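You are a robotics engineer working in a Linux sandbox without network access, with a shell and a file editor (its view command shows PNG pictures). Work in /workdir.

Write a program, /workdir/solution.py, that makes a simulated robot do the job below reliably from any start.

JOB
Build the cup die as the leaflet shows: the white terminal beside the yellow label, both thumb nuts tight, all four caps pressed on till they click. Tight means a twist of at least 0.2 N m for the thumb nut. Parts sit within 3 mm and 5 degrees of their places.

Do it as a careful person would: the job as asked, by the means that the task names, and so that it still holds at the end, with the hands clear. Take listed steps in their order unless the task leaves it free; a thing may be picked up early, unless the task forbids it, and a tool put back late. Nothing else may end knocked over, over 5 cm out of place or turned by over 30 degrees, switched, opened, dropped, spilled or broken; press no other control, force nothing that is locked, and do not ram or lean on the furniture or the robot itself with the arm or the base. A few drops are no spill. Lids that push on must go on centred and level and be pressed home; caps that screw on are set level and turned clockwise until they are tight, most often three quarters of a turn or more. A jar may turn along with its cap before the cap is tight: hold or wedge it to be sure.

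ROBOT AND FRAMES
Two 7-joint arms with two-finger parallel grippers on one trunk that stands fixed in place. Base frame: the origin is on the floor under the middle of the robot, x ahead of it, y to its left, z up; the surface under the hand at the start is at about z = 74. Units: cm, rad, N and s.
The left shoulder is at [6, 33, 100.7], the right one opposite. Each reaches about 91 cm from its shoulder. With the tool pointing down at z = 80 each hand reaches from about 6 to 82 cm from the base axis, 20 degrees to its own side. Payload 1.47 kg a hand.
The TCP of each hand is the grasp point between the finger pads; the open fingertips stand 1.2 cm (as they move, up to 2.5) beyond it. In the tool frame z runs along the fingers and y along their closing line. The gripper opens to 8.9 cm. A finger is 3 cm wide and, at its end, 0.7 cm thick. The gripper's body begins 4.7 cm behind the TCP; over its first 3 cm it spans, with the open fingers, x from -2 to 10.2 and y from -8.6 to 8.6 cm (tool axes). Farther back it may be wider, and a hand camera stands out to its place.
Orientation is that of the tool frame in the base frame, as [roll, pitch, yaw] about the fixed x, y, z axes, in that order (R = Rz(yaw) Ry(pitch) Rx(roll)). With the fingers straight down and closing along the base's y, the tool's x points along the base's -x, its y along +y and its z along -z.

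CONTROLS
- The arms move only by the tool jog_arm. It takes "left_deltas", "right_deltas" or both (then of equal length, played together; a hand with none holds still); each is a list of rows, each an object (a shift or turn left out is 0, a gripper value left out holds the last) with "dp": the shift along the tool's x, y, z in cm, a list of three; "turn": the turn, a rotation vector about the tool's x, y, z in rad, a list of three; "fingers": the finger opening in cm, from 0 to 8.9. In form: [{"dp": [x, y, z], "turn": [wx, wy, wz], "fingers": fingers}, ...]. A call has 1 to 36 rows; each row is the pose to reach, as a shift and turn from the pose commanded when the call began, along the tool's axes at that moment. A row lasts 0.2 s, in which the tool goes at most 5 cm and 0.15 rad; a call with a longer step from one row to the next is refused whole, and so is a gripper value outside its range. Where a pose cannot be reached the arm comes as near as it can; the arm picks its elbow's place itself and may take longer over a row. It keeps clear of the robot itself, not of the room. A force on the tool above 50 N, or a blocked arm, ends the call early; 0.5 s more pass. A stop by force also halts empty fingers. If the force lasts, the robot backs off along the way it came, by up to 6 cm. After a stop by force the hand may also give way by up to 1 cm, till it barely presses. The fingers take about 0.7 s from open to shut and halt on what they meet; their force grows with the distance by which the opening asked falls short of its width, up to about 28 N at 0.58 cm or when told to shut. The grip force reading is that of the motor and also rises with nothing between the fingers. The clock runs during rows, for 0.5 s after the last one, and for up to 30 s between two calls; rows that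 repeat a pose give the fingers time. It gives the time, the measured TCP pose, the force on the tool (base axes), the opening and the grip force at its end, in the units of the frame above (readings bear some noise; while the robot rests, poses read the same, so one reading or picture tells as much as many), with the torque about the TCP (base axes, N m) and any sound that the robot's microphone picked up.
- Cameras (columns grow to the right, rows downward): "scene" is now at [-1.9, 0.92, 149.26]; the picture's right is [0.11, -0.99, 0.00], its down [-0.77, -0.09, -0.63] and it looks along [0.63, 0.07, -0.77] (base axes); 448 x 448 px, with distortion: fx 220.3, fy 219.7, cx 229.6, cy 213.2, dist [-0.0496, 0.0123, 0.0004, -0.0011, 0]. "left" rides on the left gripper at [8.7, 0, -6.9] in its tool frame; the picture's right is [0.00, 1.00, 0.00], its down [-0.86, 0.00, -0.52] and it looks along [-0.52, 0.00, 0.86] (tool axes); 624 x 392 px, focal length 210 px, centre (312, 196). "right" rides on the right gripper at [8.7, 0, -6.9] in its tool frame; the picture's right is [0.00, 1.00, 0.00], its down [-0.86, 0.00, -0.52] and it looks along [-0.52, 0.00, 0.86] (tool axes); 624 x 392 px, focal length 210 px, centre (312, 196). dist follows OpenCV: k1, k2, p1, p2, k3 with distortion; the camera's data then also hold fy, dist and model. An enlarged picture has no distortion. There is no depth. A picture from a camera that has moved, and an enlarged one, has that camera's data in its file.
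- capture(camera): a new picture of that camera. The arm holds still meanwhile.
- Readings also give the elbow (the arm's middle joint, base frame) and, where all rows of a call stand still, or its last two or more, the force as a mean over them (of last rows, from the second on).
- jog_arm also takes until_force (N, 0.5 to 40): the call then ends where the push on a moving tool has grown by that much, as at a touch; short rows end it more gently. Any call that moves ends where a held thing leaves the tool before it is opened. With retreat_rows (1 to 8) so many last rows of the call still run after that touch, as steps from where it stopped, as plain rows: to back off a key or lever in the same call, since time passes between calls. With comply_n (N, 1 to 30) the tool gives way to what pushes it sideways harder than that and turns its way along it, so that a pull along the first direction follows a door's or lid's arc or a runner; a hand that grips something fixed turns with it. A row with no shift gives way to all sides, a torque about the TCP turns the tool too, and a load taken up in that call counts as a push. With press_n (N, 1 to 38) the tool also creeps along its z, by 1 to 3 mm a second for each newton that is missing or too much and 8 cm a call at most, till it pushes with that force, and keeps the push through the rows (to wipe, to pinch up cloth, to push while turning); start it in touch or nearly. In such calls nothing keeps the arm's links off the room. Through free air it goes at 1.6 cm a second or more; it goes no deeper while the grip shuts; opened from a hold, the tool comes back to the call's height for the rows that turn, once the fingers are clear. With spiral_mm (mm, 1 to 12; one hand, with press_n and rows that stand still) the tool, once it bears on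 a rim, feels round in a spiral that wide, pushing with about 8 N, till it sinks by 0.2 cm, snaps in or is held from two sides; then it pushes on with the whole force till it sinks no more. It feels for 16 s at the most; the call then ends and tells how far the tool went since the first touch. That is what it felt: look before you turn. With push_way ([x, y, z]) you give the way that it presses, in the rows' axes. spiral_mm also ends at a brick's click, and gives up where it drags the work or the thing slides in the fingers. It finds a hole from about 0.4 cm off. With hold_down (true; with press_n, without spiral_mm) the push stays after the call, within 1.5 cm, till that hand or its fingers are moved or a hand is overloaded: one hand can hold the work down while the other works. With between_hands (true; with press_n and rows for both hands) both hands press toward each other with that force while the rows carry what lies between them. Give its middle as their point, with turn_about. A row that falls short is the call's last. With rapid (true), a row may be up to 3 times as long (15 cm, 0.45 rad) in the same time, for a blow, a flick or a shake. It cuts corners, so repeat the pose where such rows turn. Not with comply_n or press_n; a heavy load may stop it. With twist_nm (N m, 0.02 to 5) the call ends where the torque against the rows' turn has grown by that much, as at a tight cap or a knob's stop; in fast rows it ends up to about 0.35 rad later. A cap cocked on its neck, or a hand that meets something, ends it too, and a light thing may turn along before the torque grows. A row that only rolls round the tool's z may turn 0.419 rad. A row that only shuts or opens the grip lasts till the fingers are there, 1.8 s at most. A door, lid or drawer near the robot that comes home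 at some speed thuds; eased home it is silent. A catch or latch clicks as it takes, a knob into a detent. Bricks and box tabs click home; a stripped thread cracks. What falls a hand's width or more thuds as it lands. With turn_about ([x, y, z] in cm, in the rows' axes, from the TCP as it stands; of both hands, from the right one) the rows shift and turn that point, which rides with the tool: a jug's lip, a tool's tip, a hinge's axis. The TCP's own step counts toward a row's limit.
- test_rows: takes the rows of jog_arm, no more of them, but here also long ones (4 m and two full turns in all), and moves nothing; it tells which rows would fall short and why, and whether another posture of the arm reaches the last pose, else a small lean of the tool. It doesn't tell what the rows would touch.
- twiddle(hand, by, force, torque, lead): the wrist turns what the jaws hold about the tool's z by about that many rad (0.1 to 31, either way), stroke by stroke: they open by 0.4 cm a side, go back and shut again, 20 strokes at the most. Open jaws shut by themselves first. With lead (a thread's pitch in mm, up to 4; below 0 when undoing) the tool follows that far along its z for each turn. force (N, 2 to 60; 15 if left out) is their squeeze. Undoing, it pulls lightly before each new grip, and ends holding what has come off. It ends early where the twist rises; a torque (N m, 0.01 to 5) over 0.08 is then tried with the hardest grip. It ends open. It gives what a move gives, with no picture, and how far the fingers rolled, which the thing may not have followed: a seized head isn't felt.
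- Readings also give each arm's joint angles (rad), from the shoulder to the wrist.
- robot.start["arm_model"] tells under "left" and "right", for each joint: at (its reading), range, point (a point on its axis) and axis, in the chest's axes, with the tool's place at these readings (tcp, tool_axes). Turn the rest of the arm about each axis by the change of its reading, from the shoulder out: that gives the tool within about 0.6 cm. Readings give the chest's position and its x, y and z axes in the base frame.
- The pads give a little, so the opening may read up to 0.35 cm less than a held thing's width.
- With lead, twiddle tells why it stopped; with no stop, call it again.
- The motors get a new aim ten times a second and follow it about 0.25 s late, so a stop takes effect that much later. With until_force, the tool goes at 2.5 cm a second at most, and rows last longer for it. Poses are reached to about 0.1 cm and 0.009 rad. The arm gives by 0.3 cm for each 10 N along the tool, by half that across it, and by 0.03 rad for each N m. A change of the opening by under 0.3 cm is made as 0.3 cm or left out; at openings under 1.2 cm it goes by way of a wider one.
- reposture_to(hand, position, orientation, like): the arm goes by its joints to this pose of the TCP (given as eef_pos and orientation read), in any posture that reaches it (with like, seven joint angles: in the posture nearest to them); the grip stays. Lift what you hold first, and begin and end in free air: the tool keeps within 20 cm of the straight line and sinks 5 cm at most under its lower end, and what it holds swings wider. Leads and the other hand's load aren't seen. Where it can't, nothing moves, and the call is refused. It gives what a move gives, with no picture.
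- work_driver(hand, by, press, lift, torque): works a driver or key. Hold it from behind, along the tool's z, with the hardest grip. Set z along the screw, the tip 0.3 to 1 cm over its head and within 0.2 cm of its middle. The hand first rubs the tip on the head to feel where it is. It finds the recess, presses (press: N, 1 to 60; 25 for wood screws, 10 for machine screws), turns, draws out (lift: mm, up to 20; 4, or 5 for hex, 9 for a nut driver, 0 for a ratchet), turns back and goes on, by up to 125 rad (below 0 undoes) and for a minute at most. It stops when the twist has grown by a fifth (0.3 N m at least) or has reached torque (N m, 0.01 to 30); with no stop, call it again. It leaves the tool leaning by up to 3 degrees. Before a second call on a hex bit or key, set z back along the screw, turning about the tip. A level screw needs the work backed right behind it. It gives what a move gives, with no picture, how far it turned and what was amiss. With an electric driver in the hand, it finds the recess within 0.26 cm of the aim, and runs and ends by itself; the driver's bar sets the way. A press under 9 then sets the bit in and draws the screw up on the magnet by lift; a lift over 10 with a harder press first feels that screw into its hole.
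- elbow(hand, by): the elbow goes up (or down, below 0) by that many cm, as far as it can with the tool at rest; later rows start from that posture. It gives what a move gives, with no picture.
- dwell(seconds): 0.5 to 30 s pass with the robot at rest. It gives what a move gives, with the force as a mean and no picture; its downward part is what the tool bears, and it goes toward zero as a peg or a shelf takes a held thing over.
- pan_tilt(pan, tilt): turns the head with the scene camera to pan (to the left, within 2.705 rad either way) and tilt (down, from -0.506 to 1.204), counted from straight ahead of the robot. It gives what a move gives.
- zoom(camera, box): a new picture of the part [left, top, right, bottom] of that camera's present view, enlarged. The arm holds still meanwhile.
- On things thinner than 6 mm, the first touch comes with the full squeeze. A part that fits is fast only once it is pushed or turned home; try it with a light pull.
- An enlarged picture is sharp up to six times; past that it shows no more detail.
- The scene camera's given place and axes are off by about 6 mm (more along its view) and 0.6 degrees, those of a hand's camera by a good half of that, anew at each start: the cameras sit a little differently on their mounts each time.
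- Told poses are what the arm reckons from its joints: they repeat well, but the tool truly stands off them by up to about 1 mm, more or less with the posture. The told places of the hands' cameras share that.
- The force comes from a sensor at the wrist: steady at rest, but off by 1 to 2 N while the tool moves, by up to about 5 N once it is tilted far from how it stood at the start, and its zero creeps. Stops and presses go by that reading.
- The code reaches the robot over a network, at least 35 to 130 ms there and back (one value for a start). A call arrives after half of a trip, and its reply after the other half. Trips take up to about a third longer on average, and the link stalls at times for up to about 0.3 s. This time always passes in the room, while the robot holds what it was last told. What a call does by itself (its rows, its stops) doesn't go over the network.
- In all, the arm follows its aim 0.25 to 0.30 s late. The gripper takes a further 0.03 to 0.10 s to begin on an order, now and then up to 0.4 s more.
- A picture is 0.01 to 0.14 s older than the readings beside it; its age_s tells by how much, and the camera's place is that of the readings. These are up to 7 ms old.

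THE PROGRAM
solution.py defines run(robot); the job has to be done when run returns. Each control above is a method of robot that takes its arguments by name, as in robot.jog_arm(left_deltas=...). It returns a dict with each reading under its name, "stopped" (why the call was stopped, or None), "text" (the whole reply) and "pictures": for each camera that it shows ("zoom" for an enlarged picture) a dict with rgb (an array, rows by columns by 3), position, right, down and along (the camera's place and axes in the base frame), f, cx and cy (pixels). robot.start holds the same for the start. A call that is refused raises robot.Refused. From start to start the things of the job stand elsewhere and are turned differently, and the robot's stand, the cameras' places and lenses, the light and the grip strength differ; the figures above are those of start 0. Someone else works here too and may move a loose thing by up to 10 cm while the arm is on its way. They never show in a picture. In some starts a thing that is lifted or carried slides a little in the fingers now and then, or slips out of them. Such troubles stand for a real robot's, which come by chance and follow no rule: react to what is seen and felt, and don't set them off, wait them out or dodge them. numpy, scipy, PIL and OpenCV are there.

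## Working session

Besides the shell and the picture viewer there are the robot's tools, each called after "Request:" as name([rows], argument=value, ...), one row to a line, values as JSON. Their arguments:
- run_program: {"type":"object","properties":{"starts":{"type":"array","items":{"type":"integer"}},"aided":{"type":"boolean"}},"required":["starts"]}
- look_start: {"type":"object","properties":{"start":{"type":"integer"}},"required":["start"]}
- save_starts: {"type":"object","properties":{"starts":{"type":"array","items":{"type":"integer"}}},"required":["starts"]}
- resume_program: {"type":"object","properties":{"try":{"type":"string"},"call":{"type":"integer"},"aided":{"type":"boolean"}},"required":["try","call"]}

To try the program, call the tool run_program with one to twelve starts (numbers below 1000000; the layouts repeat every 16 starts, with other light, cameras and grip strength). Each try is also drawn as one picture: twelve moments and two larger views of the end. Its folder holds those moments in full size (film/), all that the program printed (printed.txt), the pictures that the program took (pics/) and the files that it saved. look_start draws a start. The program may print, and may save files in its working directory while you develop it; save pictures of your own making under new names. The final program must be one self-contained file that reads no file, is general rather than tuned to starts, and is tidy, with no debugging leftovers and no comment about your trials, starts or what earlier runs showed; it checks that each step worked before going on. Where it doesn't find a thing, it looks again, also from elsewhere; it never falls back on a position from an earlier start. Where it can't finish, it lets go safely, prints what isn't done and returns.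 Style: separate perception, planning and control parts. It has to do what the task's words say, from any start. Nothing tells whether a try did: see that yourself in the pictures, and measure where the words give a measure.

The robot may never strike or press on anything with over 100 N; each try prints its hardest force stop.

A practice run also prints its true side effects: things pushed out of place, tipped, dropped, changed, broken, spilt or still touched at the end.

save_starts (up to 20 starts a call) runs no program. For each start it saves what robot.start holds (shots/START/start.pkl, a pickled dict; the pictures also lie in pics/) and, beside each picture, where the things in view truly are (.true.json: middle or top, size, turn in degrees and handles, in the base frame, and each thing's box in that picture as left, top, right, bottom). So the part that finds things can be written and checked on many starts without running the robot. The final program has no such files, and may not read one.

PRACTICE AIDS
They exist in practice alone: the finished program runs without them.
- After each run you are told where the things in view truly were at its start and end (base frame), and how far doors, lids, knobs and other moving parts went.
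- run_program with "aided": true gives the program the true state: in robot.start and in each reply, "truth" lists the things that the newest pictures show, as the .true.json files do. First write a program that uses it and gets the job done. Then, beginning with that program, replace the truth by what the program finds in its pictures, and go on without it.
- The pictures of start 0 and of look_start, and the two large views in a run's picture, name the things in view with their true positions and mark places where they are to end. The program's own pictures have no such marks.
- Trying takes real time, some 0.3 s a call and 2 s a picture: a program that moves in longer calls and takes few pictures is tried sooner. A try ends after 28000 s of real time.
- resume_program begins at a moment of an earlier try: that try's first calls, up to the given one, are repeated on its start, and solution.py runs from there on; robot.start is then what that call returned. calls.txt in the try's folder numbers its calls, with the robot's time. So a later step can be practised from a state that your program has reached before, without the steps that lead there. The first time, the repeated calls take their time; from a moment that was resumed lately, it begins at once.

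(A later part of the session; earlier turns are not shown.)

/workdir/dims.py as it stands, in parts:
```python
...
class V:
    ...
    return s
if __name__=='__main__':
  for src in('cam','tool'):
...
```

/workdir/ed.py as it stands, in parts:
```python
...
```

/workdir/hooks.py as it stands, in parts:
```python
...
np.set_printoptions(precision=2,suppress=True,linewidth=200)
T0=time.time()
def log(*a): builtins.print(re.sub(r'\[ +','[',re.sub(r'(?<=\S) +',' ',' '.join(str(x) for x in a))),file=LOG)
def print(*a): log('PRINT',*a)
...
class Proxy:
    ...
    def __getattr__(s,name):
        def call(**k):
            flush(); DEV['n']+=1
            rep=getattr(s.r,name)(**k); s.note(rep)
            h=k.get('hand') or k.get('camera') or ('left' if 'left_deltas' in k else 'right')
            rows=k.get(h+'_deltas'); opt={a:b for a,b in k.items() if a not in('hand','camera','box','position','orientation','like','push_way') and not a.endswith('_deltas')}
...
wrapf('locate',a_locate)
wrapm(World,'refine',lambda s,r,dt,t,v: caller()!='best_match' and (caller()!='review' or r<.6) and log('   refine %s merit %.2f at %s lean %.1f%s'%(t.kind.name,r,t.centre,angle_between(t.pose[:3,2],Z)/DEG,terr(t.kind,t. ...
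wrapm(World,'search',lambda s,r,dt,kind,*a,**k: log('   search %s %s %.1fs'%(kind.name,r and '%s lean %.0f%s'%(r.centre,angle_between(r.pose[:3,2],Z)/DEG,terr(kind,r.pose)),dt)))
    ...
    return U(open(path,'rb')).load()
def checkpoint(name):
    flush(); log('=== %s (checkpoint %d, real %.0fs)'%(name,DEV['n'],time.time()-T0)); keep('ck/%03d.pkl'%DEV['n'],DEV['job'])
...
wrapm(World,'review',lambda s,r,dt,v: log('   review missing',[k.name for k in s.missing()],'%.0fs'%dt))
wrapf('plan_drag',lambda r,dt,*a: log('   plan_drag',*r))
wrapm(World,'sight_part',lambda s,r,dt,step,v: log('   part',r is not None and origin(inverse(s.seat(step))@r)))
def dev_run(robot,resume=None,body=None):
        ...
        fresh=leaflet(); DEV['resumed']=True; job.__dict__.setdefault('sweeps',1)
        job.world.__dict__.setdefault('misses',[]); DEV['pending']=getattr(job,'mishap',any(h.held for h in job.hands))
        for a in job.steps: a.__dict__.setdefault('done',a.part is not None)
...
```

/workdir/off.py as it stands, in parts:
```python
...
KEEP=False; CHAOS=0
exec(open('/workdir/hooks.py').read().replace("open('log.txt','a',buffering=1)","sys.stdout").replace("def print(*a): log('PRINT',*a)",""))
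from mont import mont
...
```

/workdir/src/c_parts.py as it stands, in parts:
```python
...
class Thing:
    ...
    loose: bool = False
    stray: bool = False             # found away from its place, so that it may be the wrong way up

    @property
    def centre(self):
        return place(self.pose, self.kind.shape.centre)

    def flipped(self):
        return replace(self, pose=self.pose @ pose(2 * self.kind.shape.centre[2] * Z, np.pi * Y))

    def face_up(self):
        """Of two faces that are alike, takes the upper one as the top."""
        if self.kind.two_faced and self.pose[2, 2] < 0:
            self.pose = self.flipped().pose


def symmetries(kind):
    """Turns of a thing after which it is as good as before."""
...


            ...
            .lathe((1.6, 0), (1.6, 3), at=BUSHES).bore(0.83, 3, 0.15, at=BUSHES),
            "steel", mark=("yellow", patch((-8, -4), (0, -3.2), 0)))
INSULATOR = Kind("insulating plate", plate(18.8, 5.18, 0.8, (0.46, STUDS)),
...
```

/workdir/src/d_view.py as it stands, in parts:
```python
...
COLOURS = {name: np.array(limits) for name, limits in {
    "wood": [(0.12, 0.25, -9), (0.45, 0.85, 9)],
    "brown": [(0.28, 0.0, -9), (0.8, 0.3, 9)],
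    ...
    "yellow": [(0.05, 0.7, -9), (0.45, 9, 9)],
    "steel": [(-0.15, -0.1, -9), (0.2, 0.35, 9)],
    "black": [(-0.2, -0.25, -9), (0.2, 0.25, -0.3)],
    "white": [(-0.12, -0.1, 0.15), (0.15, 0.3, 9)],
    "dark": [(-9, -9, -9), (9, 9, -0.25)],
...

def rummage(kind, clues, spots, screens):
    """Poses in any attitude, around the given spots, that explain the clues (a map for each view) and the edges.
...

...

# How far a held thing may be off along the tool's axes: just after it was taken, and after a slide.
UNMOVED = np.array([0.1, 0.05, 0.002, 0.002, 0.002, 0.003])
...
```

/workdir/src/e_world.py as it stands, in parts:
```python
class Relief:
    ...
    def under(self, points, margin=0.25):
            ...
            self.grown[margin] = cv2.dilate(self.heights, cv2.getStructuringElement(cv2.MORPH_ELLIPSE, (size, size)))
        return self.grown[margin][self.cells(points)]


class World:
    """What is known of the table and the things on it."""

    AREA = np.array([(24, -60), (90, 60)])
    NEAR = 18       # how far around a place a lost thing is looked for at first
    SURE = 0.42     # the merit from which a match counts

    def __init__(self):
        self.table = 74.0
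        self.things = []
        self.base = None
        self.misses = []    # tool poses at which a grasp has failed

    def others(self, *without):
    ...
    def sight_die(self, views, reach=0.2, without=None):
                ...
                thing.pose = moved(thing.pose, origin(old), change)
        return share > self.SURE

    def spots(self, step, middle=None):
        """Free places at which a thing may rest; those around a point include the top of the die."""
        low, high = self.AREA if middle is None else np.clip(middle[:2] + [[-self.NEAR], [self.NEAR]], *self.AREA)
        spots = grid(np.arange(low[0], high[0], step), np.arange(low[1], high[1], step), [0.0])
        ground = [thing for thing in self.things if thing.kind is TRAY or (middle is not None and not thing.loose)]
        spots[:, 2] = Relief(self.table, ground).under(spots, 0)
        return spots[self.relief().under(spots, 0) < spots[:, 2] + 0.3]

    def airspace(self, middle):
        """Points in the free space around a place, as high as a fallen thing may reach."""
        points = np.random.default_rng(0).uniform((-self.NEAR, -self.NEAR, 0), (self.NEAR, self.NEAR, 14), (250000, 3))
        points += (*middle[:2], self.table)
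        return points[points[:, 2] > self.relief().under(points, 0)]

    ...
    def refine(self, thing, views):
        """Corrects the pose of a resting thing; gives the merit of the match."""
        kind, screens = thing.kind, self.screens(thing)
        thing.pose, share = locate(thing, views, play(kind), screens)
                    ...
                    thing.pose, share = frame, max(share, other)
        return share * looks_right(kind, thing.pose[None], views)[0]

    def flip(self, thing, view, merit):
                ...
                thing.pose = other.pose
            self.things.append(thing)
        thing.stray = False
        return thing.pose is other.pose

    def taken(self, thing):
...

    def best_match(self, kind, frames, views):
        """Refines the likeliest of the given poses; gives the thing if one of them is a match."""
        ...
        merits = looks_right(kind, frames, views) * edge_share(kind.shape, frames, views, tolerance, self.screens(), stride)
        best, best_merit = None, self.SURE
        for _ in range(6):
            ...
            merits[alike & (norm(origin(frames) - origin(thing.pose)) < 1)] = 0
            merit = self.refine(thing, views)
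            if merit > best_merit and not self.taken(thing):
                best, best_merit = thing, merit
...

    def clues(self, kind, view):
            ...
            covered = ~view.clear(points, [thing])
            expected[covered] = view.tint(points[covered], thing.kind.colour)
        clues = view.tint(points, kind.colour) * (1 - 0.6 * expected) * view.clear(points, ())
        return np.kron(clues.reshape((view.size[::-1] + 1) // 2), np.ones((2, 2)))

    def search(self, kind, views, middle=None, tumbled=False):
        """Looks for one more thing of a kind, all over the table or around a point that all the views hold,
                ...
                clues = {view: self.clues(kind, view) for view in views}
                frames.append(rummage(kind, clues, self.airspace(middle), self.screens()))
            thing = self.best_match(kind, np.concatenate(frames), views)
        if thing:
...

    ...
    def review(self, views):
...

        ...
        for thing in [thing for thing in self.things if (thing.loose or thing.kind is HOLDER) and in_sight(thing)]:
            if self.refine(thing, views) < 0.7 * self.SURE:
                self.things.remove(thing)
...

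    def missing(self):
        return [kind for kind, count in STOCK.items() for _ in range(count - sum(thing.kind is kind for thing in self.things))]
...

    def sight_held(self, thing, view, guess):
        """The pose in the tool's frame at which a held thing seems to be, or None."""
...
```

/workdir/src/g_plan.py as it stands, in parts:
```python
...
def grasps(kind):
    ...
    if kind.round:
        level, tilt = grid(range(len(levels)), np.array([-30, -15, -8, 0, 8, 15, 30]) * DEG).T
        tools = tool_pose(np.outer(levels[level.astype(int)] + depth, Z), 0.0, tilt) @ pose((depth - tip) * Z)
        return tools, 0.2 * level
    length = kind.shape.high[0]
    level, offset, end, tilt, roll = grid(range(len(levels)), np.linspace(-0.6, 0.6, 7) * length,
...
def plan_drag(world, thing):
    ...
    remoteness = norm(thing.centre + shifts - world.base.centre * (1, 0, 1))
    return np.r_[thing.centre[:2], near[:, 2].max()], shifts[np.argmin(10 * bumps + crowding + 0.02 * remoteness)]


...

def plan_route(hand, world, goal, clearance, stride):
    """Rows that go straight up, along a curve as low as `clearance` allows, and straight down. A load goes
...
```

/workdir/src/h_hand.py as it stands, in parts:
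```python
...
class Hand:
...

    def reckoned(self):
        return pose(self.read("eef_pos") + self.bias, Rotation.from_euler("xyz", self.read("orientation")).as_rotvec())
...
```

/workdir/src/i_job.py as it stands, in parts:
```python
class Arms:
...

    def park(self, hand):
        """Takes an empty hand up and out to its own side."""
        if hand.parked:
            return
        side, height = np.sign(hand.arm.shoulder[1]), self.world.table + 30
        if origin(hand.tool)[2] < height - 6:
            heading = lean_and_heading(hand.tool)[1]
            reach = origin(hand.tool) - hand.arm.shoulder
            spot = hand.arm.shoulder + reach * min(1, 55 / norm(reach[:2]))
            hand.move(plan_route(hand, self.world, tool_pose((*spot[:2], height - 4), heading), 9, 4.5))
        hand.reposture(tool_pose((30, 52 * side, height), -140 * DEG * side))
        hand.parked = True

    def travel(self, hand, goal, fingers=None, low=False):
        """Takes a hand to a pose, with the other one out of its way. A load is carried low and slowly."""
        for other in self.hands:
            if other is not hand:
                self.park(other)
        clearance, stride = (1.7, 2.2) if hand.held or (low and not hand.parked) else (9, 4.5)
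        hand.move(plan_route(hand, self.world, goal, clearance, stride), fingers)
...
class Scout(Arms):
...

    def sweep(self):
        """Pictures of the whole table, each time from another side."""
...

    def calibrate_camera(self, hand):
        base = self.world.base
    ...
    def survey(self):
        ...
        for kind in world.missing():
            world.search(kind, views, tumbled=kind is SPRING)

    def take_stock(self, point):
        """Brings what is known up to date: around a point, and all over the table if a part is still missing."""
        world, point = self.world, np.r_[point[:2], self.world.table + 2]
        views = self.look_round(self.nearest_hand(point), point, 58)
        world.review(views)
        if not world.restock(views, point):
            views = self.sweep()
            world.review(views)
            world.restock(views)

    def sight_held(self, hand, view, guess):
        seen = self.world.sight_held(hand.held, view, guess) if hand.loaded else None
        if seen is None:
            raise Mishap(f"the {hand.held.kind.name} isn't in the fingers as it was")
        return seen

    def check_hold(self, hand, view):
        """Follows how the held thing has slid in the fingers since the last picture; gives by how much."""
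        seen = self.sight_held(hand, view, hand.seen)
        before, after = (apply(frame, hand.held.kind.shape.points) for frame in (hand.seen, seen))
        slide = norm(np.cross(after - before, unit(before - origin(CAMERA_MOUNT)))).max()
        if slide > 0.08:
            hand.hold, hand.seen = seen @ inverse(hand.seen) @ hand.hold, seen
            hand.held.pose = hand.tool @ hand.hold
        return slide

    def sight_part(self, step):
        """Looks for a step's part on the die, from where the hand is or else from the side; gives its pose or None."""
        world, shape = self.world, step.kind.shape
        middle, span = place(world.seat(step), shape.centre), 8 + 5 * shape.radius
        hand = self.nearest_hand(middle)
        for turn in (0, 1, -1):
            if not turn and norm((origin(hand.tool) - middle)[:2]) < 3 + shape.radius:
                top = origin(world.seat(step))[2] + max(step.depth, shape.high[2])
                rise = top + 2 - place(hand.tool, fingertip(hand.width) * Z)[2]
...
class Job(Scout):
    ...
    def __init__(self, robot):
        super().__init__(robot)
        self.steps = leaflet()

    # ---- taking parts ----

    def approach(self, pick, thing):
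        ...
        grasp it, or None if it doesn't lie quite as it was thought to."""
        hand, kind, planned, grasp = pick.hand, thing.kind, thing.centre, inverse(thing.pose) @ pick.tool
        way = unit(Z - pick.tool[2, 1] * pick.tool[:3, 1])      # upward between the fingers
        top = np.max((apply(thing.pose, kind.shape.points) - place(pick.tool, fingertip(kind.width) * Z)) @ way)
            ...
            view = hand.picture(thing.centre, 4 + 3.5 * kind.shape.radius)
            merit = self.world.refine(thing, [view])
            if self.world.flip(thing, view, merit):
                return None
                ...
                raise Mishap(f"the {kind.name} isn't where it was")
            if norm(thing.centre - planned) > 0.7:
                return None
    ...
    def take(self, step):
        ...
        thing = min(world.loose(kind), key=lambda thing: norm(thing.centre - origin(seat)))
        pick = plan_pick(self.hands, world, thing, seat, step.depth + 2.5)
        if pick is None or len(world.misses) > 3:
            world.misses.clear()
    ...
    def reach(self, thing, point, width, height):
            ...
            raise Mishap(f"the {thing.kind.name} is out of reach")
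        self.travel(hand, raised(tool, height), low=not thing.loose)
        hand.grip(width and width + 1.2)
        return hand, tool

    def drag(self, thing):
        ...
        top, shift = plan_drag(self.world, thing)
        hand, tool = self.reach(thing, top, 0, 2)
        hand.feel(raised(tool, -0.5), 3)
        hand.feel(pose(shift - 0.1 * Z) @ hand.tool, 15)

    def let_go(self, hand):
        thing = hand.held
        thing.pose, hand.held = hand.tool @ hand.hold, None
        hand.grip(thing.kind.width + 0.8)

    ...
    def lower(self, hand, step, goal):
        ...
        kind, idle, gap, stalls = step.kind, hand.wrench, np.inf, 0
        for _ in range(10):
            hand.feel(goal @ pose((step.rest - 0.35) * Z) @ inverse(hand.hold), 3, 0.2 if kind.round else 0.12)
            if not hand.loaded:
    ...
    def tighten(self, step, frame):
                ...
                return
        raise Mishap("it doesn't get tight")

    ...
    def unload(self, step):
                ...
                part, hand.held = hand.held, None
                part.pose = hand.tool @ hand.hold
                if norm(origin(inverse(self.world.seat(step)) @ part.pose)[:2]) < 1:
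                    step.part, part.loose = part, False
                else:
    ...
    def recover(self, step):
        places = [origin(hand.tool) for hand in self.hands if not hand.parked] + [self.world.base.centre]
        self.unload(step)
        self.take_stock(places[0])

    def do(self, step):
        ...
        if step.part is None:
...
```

```bash
cd /workdir && cat > e1.py <<'E'
from ed import *
# --- colours
between('d_view.py','    "wood": [','    "steel": [','''    "wood": [(0.15, 0.15, -9), (0.32, 0.6, 9)],
    "brown": [(0.3, 0.0, -9), (0.8, 0.5, 9)],
    "red": [(0.75, -0.3, -9), (9, 0.6, 9)],
    "teal": [(-9, -0.4, -9), (-0.18, 0.1, 9)],
    "brass": [(0.1, 0.75, -9), (0.55, 9, 9)],
    "yellow": [(0.15, 0.7, -9), (0.45, 9, 9)],
    "pale yellow": [(0.05, 0.5, -9), (0.22, 1.2, 9)],
''')
sub('d_view.py','"white": [(-0.12, -0.1, 0.15)','"white": [(-0.12, -0.1, 0.1)')
sub('c_parts.py','"steel", mark=("yellow", patch','"steel", mark=("pale yellow", patch')
sub('c_parts.py','    stray: bool = False             # found away from its place, so that it may be the wrong way up\n','    vetted: bool = False            # seen closely from all sides since it came to rest\n')
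between('c_parts.py','    def flipped(self):','def symmetries','''    def face_up(self):
        """Of two faces that are alike, takes the upper one as the top."""
        if self.kind.two_faced and self.pose[2, 2] < 0:
            self.pose = self.pose @ pose(2 * self.kind.shape.centre[2] * Z, np.pi * Y)


''')
# --- rummage with hints
between('d_view.py','def rummage(','# How far a held thing','''def rummage(kind, clues, spots, hints, screens):
    """Poses in any attitude, around the given spots or near the hinted poses, that explain the clues (a map for each
    view) and the edges. Random guesses are bettered step by step, while the poorest of them drop out."""
    shape, views, random = kind.shape, list(clues), np.random.default_rng(0)
    half, stride = (shape.high - shape.low) / 2, max(1, len(shape.points) // 70)
    steps = np.r_[np.sqrt(half * half.mean()), half.mean() / np.hypot(np.roll(half, 1), np.roll(half, 2))]
    flips = pose(turn=np.pi * np.r_[np.zeros((24, 3)), np.eye(3)]) @ pose(-shape.centre)

    def clue(points):
        def measure(view, rows):
            return clues[view][view.lookup(view.project(points[rows])[0])]

        return average_over(views, points, measure, len(views) - 1)

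    def merit(frames, tolerance):
        colour = clue(apply(frames, shape.paint))
        return colour * edge_share(shape, frames, views, tolerance, screens, stride) if tolerance else colour

    def better(frames, scatter, tolerance=0):
        sizes = scatter * steps * random.uniform(0.2, 1.5, (len(frames), len(flips), 1))
        changes = sizes * random.normal(size=sizes.shape) * (np.arange(len(flips)) > 0)[:, None]
        guesses = frames[:, None] @ pose(shape.centre + changes[..., :3], changes[..., 3:]) @ flips
        merits = merit(guesses.reshape(-1, 4, 4), tolerance * np.sqrt(shape.radius)).reshape(len(frames), -1)
        return guesses[np.arange(len(frames)), merits.argmax(1)][np.argsort(-merits.max(1))]

    spots = spots[np.argsort(-clue(spots[:, None]))[:int(100 * shape.radius)]]
    frames = pose(random.choice(spots, 20000), Rotation.random(20000, random).as_rotvec())
    frames = frames @ pose(-shape.centre - half * random.uniform(-0.6, 0.6, (20000, 3)))
    frames = better(better(frames[np.argsort(-merit(frames, 0))[:300]], 0.5)[:200], 0.3)
    frames = np.concatenate([frames[:100]] + [[hint] * 50 for hint in hints])
    for count, scatter, tolerance in ((None, 0.4, 0.3), (60, 0.25, 0.25), (30, 0.15, 0.2), (12, 0.1, 0.15), (8, 0.05, 0.1)):
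        frames = better(frames[:count], scatter, tolerance)
    spread = 0.25 * np.repeat([1, 1.5 / shape.radius], 3)
    return np.array([locate(Thing(kind, frame), views, spread, screens)[0] for frame in frames[:4]])


''')
# --- world
sub('e_world.py','''    AREA = np.array([(24, -60), (90, 60)])
''','')
sub('e_world.py','''        self.things = []
        self.base = None
        self.misses = []    # tool poses at which a grasp has failed
''','''        self.area = np.array([(24.0, -60), (90, 60)])
        self.things = []
        self.base = None
        self.phantoms = []  # matches that a closer look didn't bear out
        self.misses = []    # tool poses at which a grasp has failed
''')
sub('e_world.py','''self.AREA if middle is None else np.clip(middle[:2] + [[-self.NEAR], [self.NEAR]], *self.AREA)''','''self.area if middle is None else self.surroundings(middle)''')
sub('e_world.py','''    def spots(self, step, middle=None):''','''    def surroundings(self, middle):
        return np.clip(middle[:2] + [[-self.NEAR], [self.NEAR]], *self.area)

    def spots(self, step, middle=None):''')
between('e_world.py','        points = np.random.default_rng(0).uniform((-self.NEAR','        return points[points[:, 2] >','''        corners = np.c_[self.surroundings(middle), (self.table, self.table + 14)]
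        points = np.random.default_rng(0).uniform(*corners, (250000, 3))
''')
sub('e_world.py','gives the merit of the match."""\n        kind, screens','gives the share of its outline that the views bear out."""\n        kind, screens')
between('e_world.py','        return share * looks_right(kind, thing.pose[None], views)[0]\n','    def best_match','''        return share

    def taken(self, thing):
        """Whether the place of a thing is that of a like one, or lies for the most part within others."""
        kind, points = thing.kind, apply(thing.pose, thing.kind.shape.paint)
        buried = thing.loose and np.mean(self.relief().under(points, 0) > points[:, 2] + 0.4) > 0.6
        return buried or any(other.kind is kind and norm(other.centre - thing.centre) < 0.8 * max(kind.width, 2)
                             for other in self.others(thing) + self.phantoms)

''')
sub('e_world.py','            merit = self.refine(thing, views)\n            if merit > best_merit','            merit = self.refine(thing, views) * looks_right(kind, thing.pose[None], views)[0]\n            if merit > best_merit')
sub('e_world.py','def search(self, kind, views, middle=None, tumbled=False):','def search(self, kind, views, middle=None, tumbled=False, hints=()):')
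sub('e_world.py','rummage(kind, clues, self.airspace(middle), self.screens())','rummage(kind, clues, self.airspace(middle), hints, self.screens())')
between('e_world.py','            if self.refine(thing, views) < 0.7 * self.SURE:','    def missing(self)','''            if self.refine(thing, views) * (1 + looks_right(thing.kind, thing.pose[None], views)[0]) / 2 < 0.33:
                self.things.remove(thing)

''')
sub('e_world.py','''            self.things.append(thing)
        return True
''','''            self.things.append(thing)
        self.area[1, 0] = apply(thing.pose, LEAFLET.shape.points)[:, 0].min()
        return True
''')
# --- planning
between('g_plan.py','        level, tilt = grid(range(len(levels)), np.array([-30','    length = kind.shape.high[0]','''        level, tilt, offset = grid(range(len(levels)), np.array([-30, -15, -8, 0, 8, 15, 30]) * DEG, (0, -0.8, 0.8)).T
        tools = tool_pose(np.outer(levels[level.astype(int)] + depth, Z) + np.outer(offset, X), 0.0, tilt)
        return tools @ pose((depth - tip) * Z), 0.2 * level + np.where(offset * tilt, np.inf, 2 * np.abs(offset))
''')
sub('g_plan.py','''    return np.r_[thing.centre[:2], near[:, 2].max()], shifts[np.argmin(10 * bumps + crowding + 0.02 * remoteness)]
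''','''    return np.r_[thing.centre[:2], near[:, 2].max()], shifts[np.argmin(10 * bumps + crowding + 0.02 * remoteness)]
''')
sub('g_plan.py','''def plan_route(hand, world, goal, clearance, stride):''','''def plan_rise(hand, height):
    """Rows that swing the whole arm up about its shoulder, which a wrist at its limits doesn't hinder."""
    axis = unit(np.cross(origin(hand.tool) - hand.arm.shoulder, Z))
    path = moved(hand.tool, hand.arm.shoulder, np.outer(np.arange(0, 1.5, 0.03), np.r_[0, 0, 0, axis]))
    return paced(path[:np.argmax(origin(path)[:, 2] > height) + 2], 3)


def plan_route(hand, world, goal, clearance, stride):''')
sub('h_hand.py','''    def reckoned(self):''','''    @property
    def twisted(self):
        """Whether the wrist has flipped over from the posture that the plans count on."""
        return np.any(np.abs(wrap(self.joints - self.arm.solve(self.tool)[0][0]))[4:6] > (1.9, 1.0))

    def reckoned(self):''')
# --- job
between('i_job.py','    def park(self, hand):','        hand.reposture(','''    def park(self, hand):
        """Takes a hand up and out to its own side."""
        if hand.parked:
            return
        side, height = np.sign(hand.arm.shoulder[1]), self.world.table + 30
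        if origin(hand.tool)[2] < height - 6 and hand.twisted:
            hand.feel(raised(hand.tool, 10), 15, 0.5)
            hand.follow(plan_rise(hand, height - 4))
        elif origin(hand.tool)[2] < height - 6:
            heading = lean_and_heading(hand.tool)[1]
            reach = origin(hand.tool) - hand.arm.shoulder
            spot = hand.arm.shoulder + reach * min(1, 55 / norm(reach[:2]))
            hand.move(plan_route(hand, self.world, tool_pose((*spot[:2], height - 4), heading), 9, 4.5))
''')
between('i_job.py','        for other in self.hands:\n            if other is not hand:','        clearance, stride =','''        for other in sorted(self.hands, key=lambda other: other is hand):
            if other is not hand or hand.twisted:
                self.park(other)
''')
between('i_job.py','    def sweep(self):','    def calibrate_camera','''    def tour(self, looks):
        """The pictures of as many of the looks as the hands can get to."""
        views = []
        for look in looks:
            try:
                views.append(self.look(*look))
            except Mishap as mishap:
                print(f"looking: {mishap}")
        if len(views) < len(looks) / 2:
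            raise Mishap("the cameras can't be brought to see enough")
        return views

    def sweep(self):
        """Pictures of the whole table, each time from another side."""
        heading, self.sweeps = np.pi + 0.7 * np.sin(2 * self.sweeps), self.sweeps + 1
        return self.tour([(hand, np.array([x, y * np.sign(hand.arm.shoulder[1]), self.world.table + 1]), 38, 42,
                           heading, tilt * DEG) for hand in self.hands for x, y, tilt in self.TILES])

    def look_round(self, hand, point, span):
        """Pictures of a place from all sides."""
        toward, side = np.arctan2(*(hand.arm.shoulder - point)[1::-1]), np.sign(hand.arm.shoulder[1])
        return self.tour([(hand, point, distance + 0.3 * (span - 38), span, toward + side * turn * DEG, tilt * DEG)
                          for turn, tilt, distance in self.ROUND])

''')
between('i_job.py','''            world.search(kind, views, tumbled=kind is SPRING)
''','    def sight_held','''            world.search(kind, views, tumbled=kind is SPRING)
        if world.missing():
            self.take_stock(world.base.centre)

    def scrutinise(self, thing):
        """Looks closely at a part from all sides, to tell how it lies; gives whether it is there at all."""
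        kind, middle = thing.kind, thing.centre
        views = self.look_round(self.nearest_hand(middle), middle, 8 + 3.5 * kind.shape.radius)
        self.world.things.remove(thing)
        found = self.world.search(kind, views, middle, tumbled=True, hints=[thing.pose])
        if found:
            found.vetted = True
        return found is not None

    def restock(self, views, middle=None, step=None):
        """Looks for the parts that aren't accounted for, lying in any way; gives whether all of them are now."""
        world = self.world
        world.review(views)
        world.phantoms.clear()
        for kind in world.missing():
            hints = [world.seat(step)] if step and step.kind is kind else []
            for _ in range(3):
                thing = world.search(kind, views, middle, tumbled=True, hints=hints)
                if thing is None or self.scrutinise(thing):
                    break
                world.phantoms.append(thing)
        world.phantoms.clear()
        return not world.missing()

    def take_stock(self, point, step=None):
        """Brings what is known up to date: around a point, and all over the table if a part is still missing."""
        point = np.r_[np.clip(point[:2], *(self.world.area + [[12], [-6]])), self.world.table + 2]
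        if not self.restock(self.look_round(self.nearest_hand(point), point, 58), point, step):
            self.restock(self.sweep())

''')
sub('i_job.py','''        self.steps = leaflet()
''','''        self.steps = leaflet()
        self.focus = None       # where a part was last handled
''')
between('i_job.py','            merit = self.world.refine(thing, [view])\n','            if norm(thing.centre - planned)','''            if self.world.refine(thing, [view]) < (0.5 if thing.vetted else 0.8):
                thing.pose = believed
                if not self.scrutinise(thing):
                    raise Mishap(f"the {kind.name} isn't where it was")
                return None
''')
sub('i_job.py','''        hand, kind, planned, grasp = pick.hand, thing.kind, thing.centre, inverse(thing.pose) @ pick.tool
''','''        hand, kind, believed, grasp = pick.hand, thing.kind, thing.pose, inverse(thing.pose) @ pick.tool
''')
sub('i_job.py','norm(thing.centre - planned) > 0.7','norm(thing.centre - place(believed, kind.shape.centre)) > 0.7')
sub('i_job.py','''        pick = plan_pick(self.hands, world, thing, seat, step.depth + 2.5)
''','''        self.focus, pick = thing.centre, plan_pick(self.hands, world, thing, seat, step.depth + 2.5)
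''')
sub('i_job.py','''        self.travel(hand, raised(tool, height), low=not thing.loose)
        hand.grip(width and width + 1.2)
''','''        hand.grip(width and width + 1.2)
        self.travel(hand, raised(tool, height), low=not thing.loose)
''')
sub('i_job.py','''        hand, tool = self.reach(thing, top, 0, 2)
        hand.feel(raised(tool, -0.5), 3)
        hand.feel(pose(shift - 0.1 * Z) @ hand.tool, 15)
''','''        hand, tool = self.reach(thing, top + 0.05 * thing.kind.width * shift - 0.5 * Z, 0, 2.5)
        hand.feel(tool, 3)
        hand.follow(straight(hand.tool, pose(shift) @ hand.tool, 0.3), press_n=5)
        hand.resync()
''')
sub('i_job.py','''        thing.pose, hand.held = hand.tool @ hand.hold, None
''','''        thing.pose, thing.vetted, hand.held = hand.tool @ hand.hold, False, None
        self.focus = thing.centre
''')
sub('i_job.py','''        for _ in range(10):
            firm.append(''','''        for _ in range(7):
            firm.append(''')
sub('i_job.py','''        raise Mishap("it doesn't get tight")''','''        step.part.loose, step.part = True, None
        raise Mishap("it doesn't get tight")''')
sub('i_job.py','''                part.pose = hand.tool @ hand.hold
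                if norm(origin(inverse(self.world.seat''','''                part.pose = hand.tool @ hand.hold
                self.focus = part.centre
                if norm(origin(inverse(self.world.seat''')
between('i_job.py','        places = [origin(hand.tool) for hand','    def do(self','''        self.unload(step)
        self.take_stock(self.focus, step)

''')
sub('i_job.py','''    def do(self, step):
''','''    def do(self, step):
        self.focus = origin(self.world.seat(step))
''')
E
python e1.py && sed -n '/def tighten/,/def press/p' src/i_job.py
```

```text
    def tighten(self, step, frame):
        """Screws a nut down till it has withstood the full twist twice running."""
        kind = step.kind
        hand, tool = self.reach(step.part, place(frame, kind.levels[0] * Z), kind.width, 1.8)
        if hand.feel(tool, 5) > 0.4:
            raise Mishap("the fingers met something on their way down to the nut")
        firm = []
        for _ in range(7):
            firm.append(hand.twiddle(6.3, torque=0.3) if any(firm) else hand.twiddle(15.7, lead=10 * PITCH, torque=0.3))
            if firm[-2:] == [True, True]:
                return
        step.part.loose, step.part = True, None
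        raise Mishap("it doesn't get tight")

    def press(self, step, frame):
```

```bash
cd /workdir && cat > e2.py <<'E'
from ed import *
sub('i_job.py','''        step.part.loose, step.part = True, None
        raise Mishap("it doesn't get tight")''','''        nut, nut.loose, step.part = step.part, True, None
        self.scrutinise(nut)
        raise Mishap("it doesn't get tight")''')
sub('i_job.py','''        hand.grip(width and width + 1.2)
''','''        room = headroom(self.world.relief(), hand.tool[None], probes(0), 0.5)[0]
        if room < 1:
            hand.shift(raised(hand.tool, 1 - room))
        hand.grip(width and width + 1.2)
''')
sub('hooks.py',"MAXM=40\n","MAXM=40\n")
sub('hooks.py',"            flush(); DEV['n']+=1\n","            flush(); DEV['n']+=1\n            if time.time()-T0>CAP: raise SystemExit('time cap')\n")
sub('hooks.py',"T0=time.time()\n","T0=time.time(); CAP=7000\n")
sub('hooks.py',"job.world.__dict__.setdefault('misses',[]);","job.world.__dict__.setdefault('misses',[]); mend(job);")
sub('hooks.py',"def checkpoint(name):","""def mend(job):
    W=job.world; job.__dict__.setdefault('focus',W.base.centre); W.__dict__.setdefault('phantoms',[])
    if 'area' not in W.__dict__:
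        W.area=np.array([(24.,-60),(90,60)]); W.area[1,0]=min([apply(t.pose,LEAFLET.shape.points)[:,0].min() for t in W.things if t.kind is LEAFLET]+[90])
    return job
def checkpoint(name):""")
sub('hooks.py',"caller()!='review' or r<.6)","caller()!='review' or r<.5)")
sub('hooks.py',"wrapf('plan_drag'","wrapm(Scout,'scrutinise',lambda s,r,dt,t: log('   scrutinise',t.kind.name,r,'%.0fs'%dt))\nwrapf('plan_drag'")
E
python e2.py; cat > t3.py <<'E'
import off; from off import *
def load(run,ns):
    ds=[restore(R(run)+'/o/%03d.pkl'%n) for n in ns]; return mend(ds[-1]['job']),[d['view'] for d in ds]
def test(run,ns,kind,mid,seat=None,drop=4):
    job,views=load(run,ns); W=job.world; mid=np.r_[mid,76]
    W.things=[t for t in W.things if not(t.kind is kind and t.loose and norm((t.centre-mid)[:2])<drop)]
    hints=[W.seat(job.steps[seat])] if seat is not None else []
    t=W.search(kind,views,mid,tumbled=True,hints=hints)
    if t: print(run,t.centre,t.pose[:3,2],edge_share(kind.shape,t.pose[None],views,.07,W.screens(t)),looks_right(kind,t.pose[None],views))
    return [draw(v,[t] if t else [],W.screens()) for v in (views*4)[:4]]
if __name__=='__main__':
    ims=test('023_start24',[387,389,391,393,395],PUNCH,(58,0),8)+test('023_start27',[343,345],PLUG,(40,-13))+test('023_start27',[333,335,337,339,341],PLUG,(41,-12))
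    ims+=test('020_start1/',[435,437,439],PUNCH_PLATE,(55,-5),15,30)+test('020_start6',[77,79,81],HEATER,(55,15),1,30)
    cv2.imwrite('v/m.jpg',cv2.resize(np.vstack([np.hstack(ims[i:i+4]) for i in range(0,len(ims),4)]),None,fx=.6,fy=.6,interpolation=cv2.INTER_AREA))
E
grep -n "===" runs/023_start24/log.txt | tail -22 | head -12; python -c "
import off; from off import *
for i,s in enumerate(leaflet()): print(i,s.name,end='; ')"; python t3.py
```

```text
438:=== right thumb nut (checkpoint 314, real 1559s)
476:=== left cup punch (checkpoint 339, real 2031s)
504:=== right cup punch (checkpoint 357, real 2077s)
518:=== MISHAP right cup punch: chaos (checkpoint 367, real 2099s)
529:=== right cup punch (checkpoint 378, real 2127s)
542:=== MISHAP right cup punch: it isn't home (checkpoint 384, real 2144s)
575:=== right cup punch (checkpoint 420, real 2266s)
578:=== MISHAP right cup punch: the cup punch is out of reach (checkpoint 420, real 2267s)
588:=== right cup punch (checkpoint 431, real 2298s)
591:=== MISHAP right cup punch: the cup punch is out of reach (checkpoint 431, real 2298s)
601:=== right cup punch (checkpoint 442, real 2319s)
604:=== MISHAP right cup punch: the cup punch is out of reach (checkpoint 442, real 2319s)
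0 insulating plate; 1 heater plate; 2 left ejector plug; 3 right ejector plug; 4 cavity block; 5 left thumb nut; 6 right thumb nut; 7 left cup punch; 8 right cup punch; 9 left draw ring; 10 right draw ring; 11 left guide pillar; 12 right guide pillar; 13 left rubber spring; 14 right rubber spring; 15 punch plate; 16 left pillar cap; 17 right pillar cap; 18 left punch cap; 19 right punch cap;    search cup punch None 27.6s
   search ejector plug [40.14 -13.57 74.91] lean 90 8.3s
023_start27 [ 40.14 -13.57  74.91] [ 0.72 -0.69 -0.  ] [0.81] [0.99]
   search ejector plug [40.13 -13.6 75.01] lean 0 24.8s
023_start27 [ 40.13 -13.6   75.01] [ 0. -0.  1.] [0.44] [0.94]
   search punch plate [62.94 -5.09 82.81] lean 30 9.6s
020_start1/ [62.94 -5.09 82.81] [0.1  0.49 0.86] [0.86] [1.]
   search heater plate [57.52 19.25 77.25] lean 13 8.5s
020_start6 [57.52 19.25 77.25] [0.16 0.15 0.98] [0.85] [0.95]
```

View /workdir/v/m.jpg

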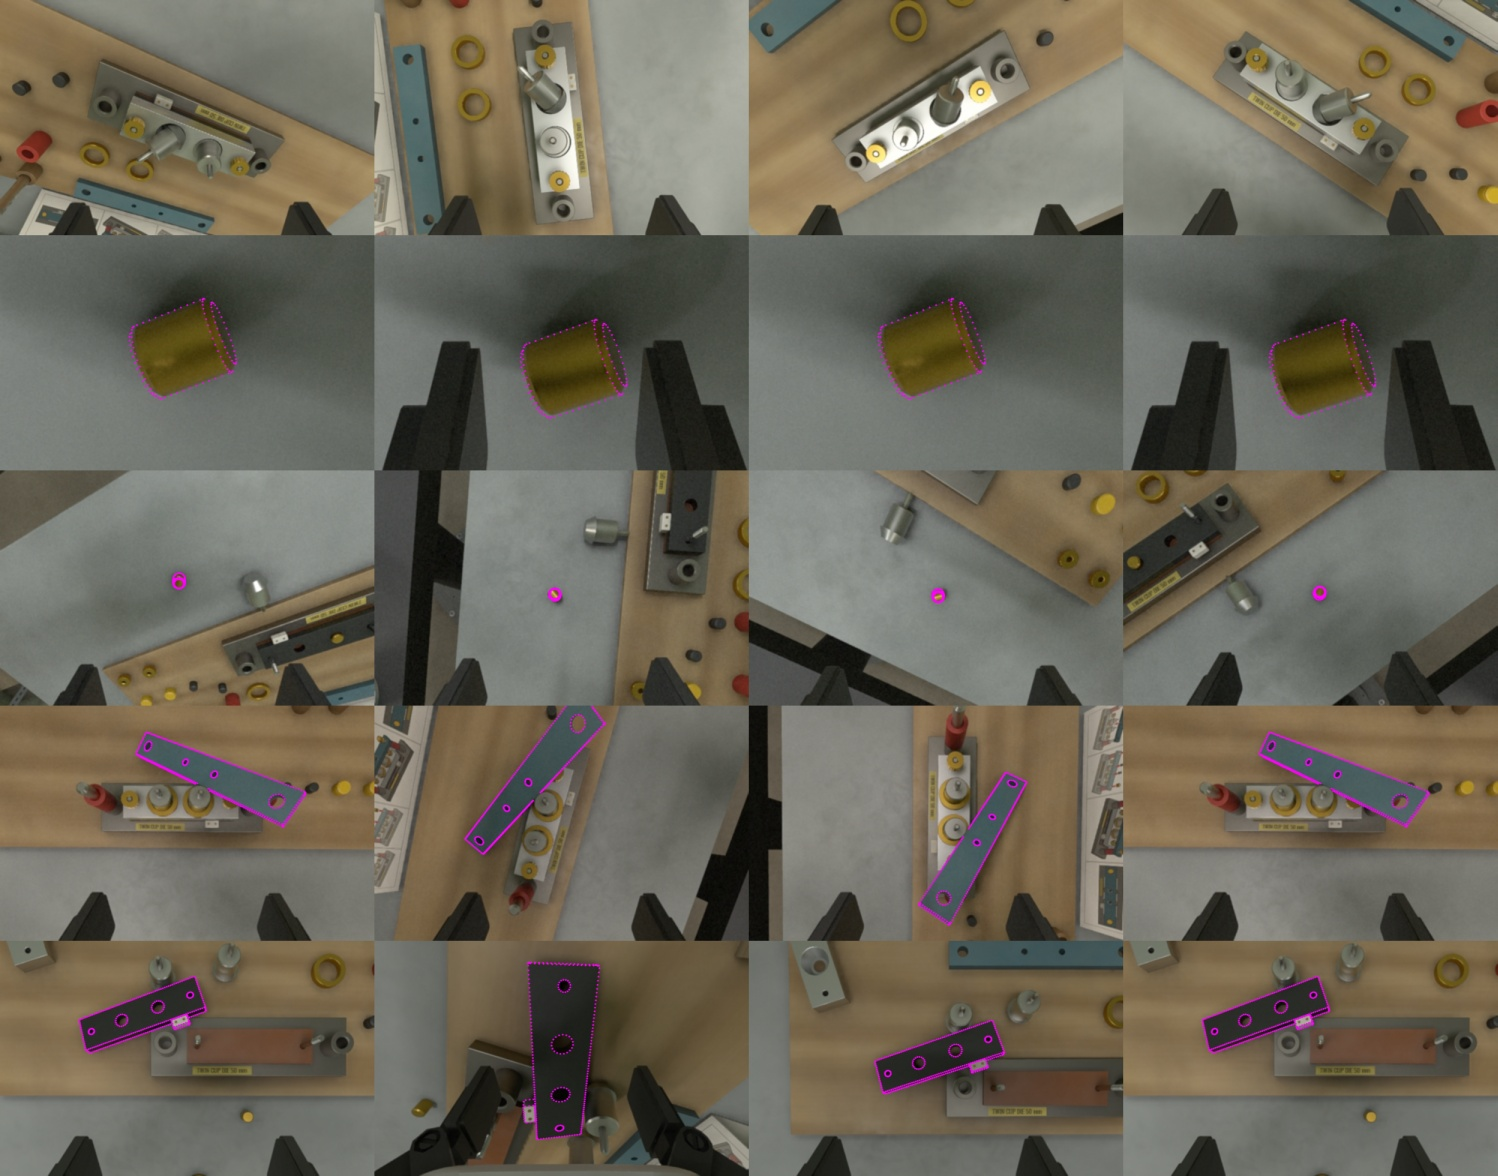

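```bash
cd /workdir && cat > t9.py <<'E'
from t3 import *
job,views=load('023_start24',[387,389,391,393,395]); W=job.world; kind=PUNCH; mid=np.array([58,0,76.])
print([(t.kind.name,t.centre,t.loose) for t in W.things if t.kind is PUNCH], origin(W.seat(job.steps[8])))
clues={v:W.clues(kind,v) for v in views}
fr=rummage(kind,clues,W.airspace(mid),[W.seat(job.steps[8])],W.screens())
for f in fr: print(place(f,kind.shape.centre),f[:3,2],edge_share(kind.shape,f[None],views,.07,W.screens()),edge_share(kind.shape,f[None],views,.3,W.screens()),looks_right(kind,f[None],views))
c=np.array([59.6,-1.0,82.6]); o=origin(W.seat(job.steps[8]))+.5*Z
f=pose(c,swing(Z,unit(c-o)))@pose(-kind.shape.centre)
f,s=locate(Thing(kind,f),views,[.3,.3,.3,.1,.1,.1],W.screens()); print('true',place(f,kind.shape.centre),f[:3,2],s,edge_share(kind.shape,f[None],views,.3,W.screens()),looks_right(kind,f[None],views),W.taken(Thing(kind,f,True)))
t=Thing(kind,f,True); print(W.refine(t,views),t.centre)
mont([draw(v,[Thing(kind,f)],W.screens()) for v in views[:3]]+[cv2.cvtColor((255*clues[v]).astype('u1'),cv2.COLOR_GRAY2BGR) for v in views[:3]],'v/m.jpg',3,.8)
E
python t9.py
```

```text
[('cup punch', array([58.5 ,  5.9 , 83.22]), False)] [58.5   0.1  79.67]
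[70.91 -1.48 73.64] [ 0.33 -0.04 -0.94] [0.54] [0.8] [0.52]
[70.97 -1.54 73.53] [ 0.33 -0.05 -0.94] [0.52] [0.78] [0.51]
[70.93 -1.5  73.61] [ 0.33 -0.05 -0.94] [0.54] [0.8] [0.51]
[70.43 -1.43 74.9 ] [ 0.3  -0.07 -0.95] [0.44] [0.77] [0.51]
   locate[<module>] cup punch share 0.50 d[-0.01 -0.05 0.08] turn[10.8 11.6 0.4]
true [59.59 -1.05 82.68] [ 0.54 -0.52  0.66] 0.4985771658964199 [0.88] [0.99] False
   refine cup punch merit 0.55 at [59.56 -0.98 82.77] lean 49.6
0.5486901600647485 [59.56 -0.98 82.77]
```

View /workdir/v/m.jpg

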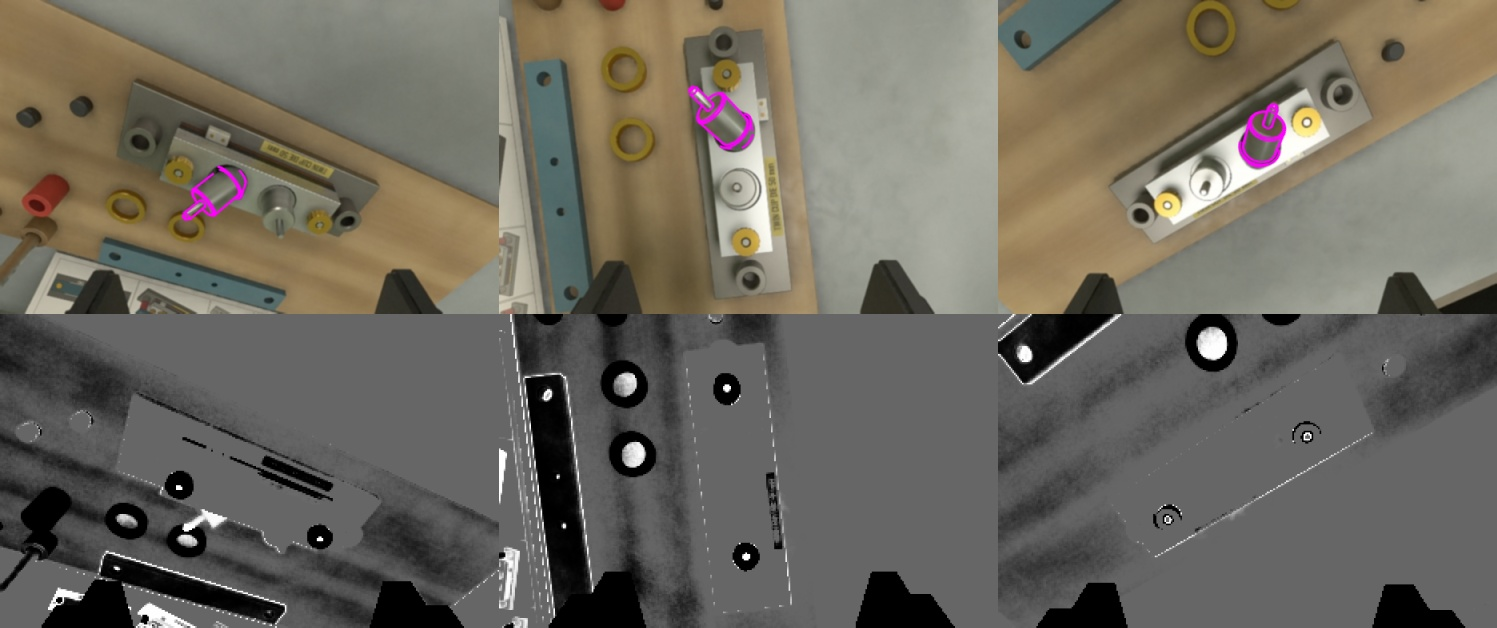

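```bash
cd /workdir && cat > e3.py <<'E'
from ed import *
between('d_view.py','    frames = better(better(frames[np','# How far a held','''    frames = better(better(frames[np.argsort(-merit(frames, 0))[:300]], 0.5)[:200], 0.3)
    return np.concatenate([polish(frames[:100])] + [polish(better(np.array([hint] * 80), 0.7, 0.35)) for hint in hints])


''')
sub('d_view.py','''    spots = spots[np.argsort(-clue(spots''','''    def polish(frames):
        for scatter, tolerance, kept in ((0.3, 0.3, 50), (0.2, 0.25, 25), (0.15, 0.2, 12), (0.1, 0.15, 8), (0.05, 0.1, 3)):
            frames = better(frames, scatter, tolerance)[:kept]
        spread = 0.25 * np.repeat([1, 1.5 / shape.radius], 3)
        return [locate(Thing(kind, frame), views, spread, screens)[0] for frame in frames]

    spots = spots[np.argsort(-clue(spots''')
sub('d_view.py','def rummage(kind, clues, spots, hints, screens):','def rummage(kind, clues, spots, hints, screens, relief):')
sub('d_view.py','''        colour = clue(apply(frames, shape.paint))
''','''        points = apply(frames, shape.paint)
        colour = clue(points) * np.minimum(1.3 - relief.buried(points), 1)
''')
sub('e_world.py','''        return self.grown[margin][self.cells(points)]
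''','''        return self.grown[margin][self.cells(points)]

    def buried(self, points):
        """The share of each row of points that lies within or under the things."""
        return np.mean(self.under(points, 0) > points[..., 2] + 0.4, -1)
''')
sub('e_world.py','''        kind, points = thing.kind, apply(thing.pose, thing.kind.shape.paint)
        buried = thing.loose and np.mean(self.relief().under(points, 0) > points[:, 2] + 0.4) > 0.6
''','''        kind = thing.kind
        buried = thing.loose and self.relief().buried(apply(thing.pose, kind.shape.paint)) > 0.6
''')
sub('e_world.py','hints, self.screens()))','hints, self.screens(), self.relief()))')
sub('e_world.py','''            expected[covered] = view.tint(points[covered], thing.kind.colour)
''','''            through_holes = expected[covered] * bool(thing.kind.shape.bores)
            expected[covered] = np.maximum(view.tint(points[covered], thing.kind.colour), through_holes)
''')
# a lower bar for matches that are going to be vetted
sub('e_world.py','def best_match(self, kind, frames, views):','def best_match(self, kind, frames, views, least=SURE):')
sub('e_world.py','best, best_merit = None, self.SURE','best, best_merit = None, least')
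sub('e_world.py','tumbled=False, hints=()):','tumbled=False, hints=(), least=SURE):')
sub('e_world.py','self.best_match(kind, np.concatenate(frames), views)','self.best_match(kind, np.concatenate(frames), views, least)')
sub('i_job.py','thing = world.search(kind, views, middle, tumbled=True, hints=hints)','thing = world.search(kind, views, middle, tumbled=True, hints=hints, least=0.3)')
E
python e3.py; python t3.py
```

```text
   locate[polish] cup punch share 0.68 d[0.12 -0.09 -0.06] turn[-1.7 -2.1 -0.5]
   locate[polish] cup punch share 0.68 d[0.09 -0.07 -0.12] turn[-3.8 -4.4 -0.8]
   locate[polish] cup punch share 0.68 d[-0.03 -0.02 -0.25] turn[0.7 -0.4 -1.2]
   locate[polish] cup punch share 0.68 d[0.11 0.04 -0.29] turn[2.6 4.4 2. ]
   locate[polish] cup punch share 0.68 d[-0.02 0.01 -0.23] turn[5.4 5.8 0.6]
   locate[polish] cup punch share 0.68 d[-0.05 0.04 -0.1 ] turn[2.2 5.6 3.6]
   search cup punch [59.56 -1.02 82.64] lean 56 31.4s
023_start24 [59.56 -1.02 82.64] [ 0.58 -0.6   0.55] [0.68] [0.99]
   locate[polish] ejector plug share 0.84 d[0.09 0.01 0.13] turn[-0.6 -0.5 -1.9]
   locate[polish] ejector plug share 0.83 d[0.1 0.02 0.08] turn[-1.4 -1.5 0.9]
   locate[polish] ejector plug share 0.87 d[0.23 0.08 0.35] turn[-2.4 -2.5 2. ]
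   search ejector plug [40.15 -13.56 74.91] lean 90 7.2s
023_start27 [ 40.15 -13.56  74.91] [-0.71  0.71  0.  ] [0.79] [0.98]
   locate[polish] ejector plug share 0.45 d[-0.04 -0.01 0.06] turn[0.9 0.2 0. ]
   locate[polish] ejector plug share 0.43 d[-0.04 -0. 0.19] turn[2.7 4.5 0.3]
   locate[polish] ejector plug share 0.46 d[-0.03 -0.04 -0.04] turn[1.1 0.2 0. ]
   search ejector plug [40.13 -13.59 75.01] lean 0 22.7s
023_start27 [ 40.13 -13.59  75.01] [ 0. -0.  1.] [0.44] [0.93]
   locate[polish] punch plate share 0.87 d[-0.11 0.24 0.79] turn[-0.3 -2. 0.2]
   locate[polish] punch plate share 0.79 d[-0.22 -0.09 0.39] turn[5. 2.6 -1.8]
   locate[polish] punch plate share 0.86 d[-0.09 0.32 0.58] turn[0.3 -1.6 -0.5]
   locate[polish] punch plate share 0.60 d[-0.08 0.32 0.36] turn[-1.8 1.4 -1.4]
   locate[polish] punch plate share 0.85 d[-0.01 -0.4 -0.33] turn[-6.3 -0.2 -0.6]
   locate[polish] punch plate share 0.32 d[0.11 -0.12 -0.06] turn[0.3 0.1 -0.8]
   search punch plate [62.94 -5.09 82.82] lean 30 12.5s
020_start1/ [62.94 -5.09 82.82] [0.11 0.49 0.87] [0.86] [1.]
   locate[polish] heater plate share 0.80 d[0.07 -0.07 -0.27] turn[0.3 -5.8 1. ]
   locate[polish] heater plate share 0.77 d[0.04 0.1 0.23] turn[-2.9 -5.3 0.3]
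   locate[polish] heater plate share 0.62 d[0.06 -0.16 -0.17] turn[2.6 1.1 1.4]
   locate[polish] heater plate share 0.81 d[0.09 -0.29 0.75] turn[6.6 8. 3.1]
   locate[polish] heater plate share 0.33 d[0.22 0.23 0.11] turn[-0.5 1.2 0.1]
   locate[polish] heater plate share 0.33 d[-0.13 -0. -0.3 ] turn[-0.3 2.1 -1. ]
   search heater plate [57.52 19.25 77.23] lean 12 10.8s
020_start6 [57.52 19.25 77.23] [0.15 0.15 0.98] [0.85] [0.95]
```

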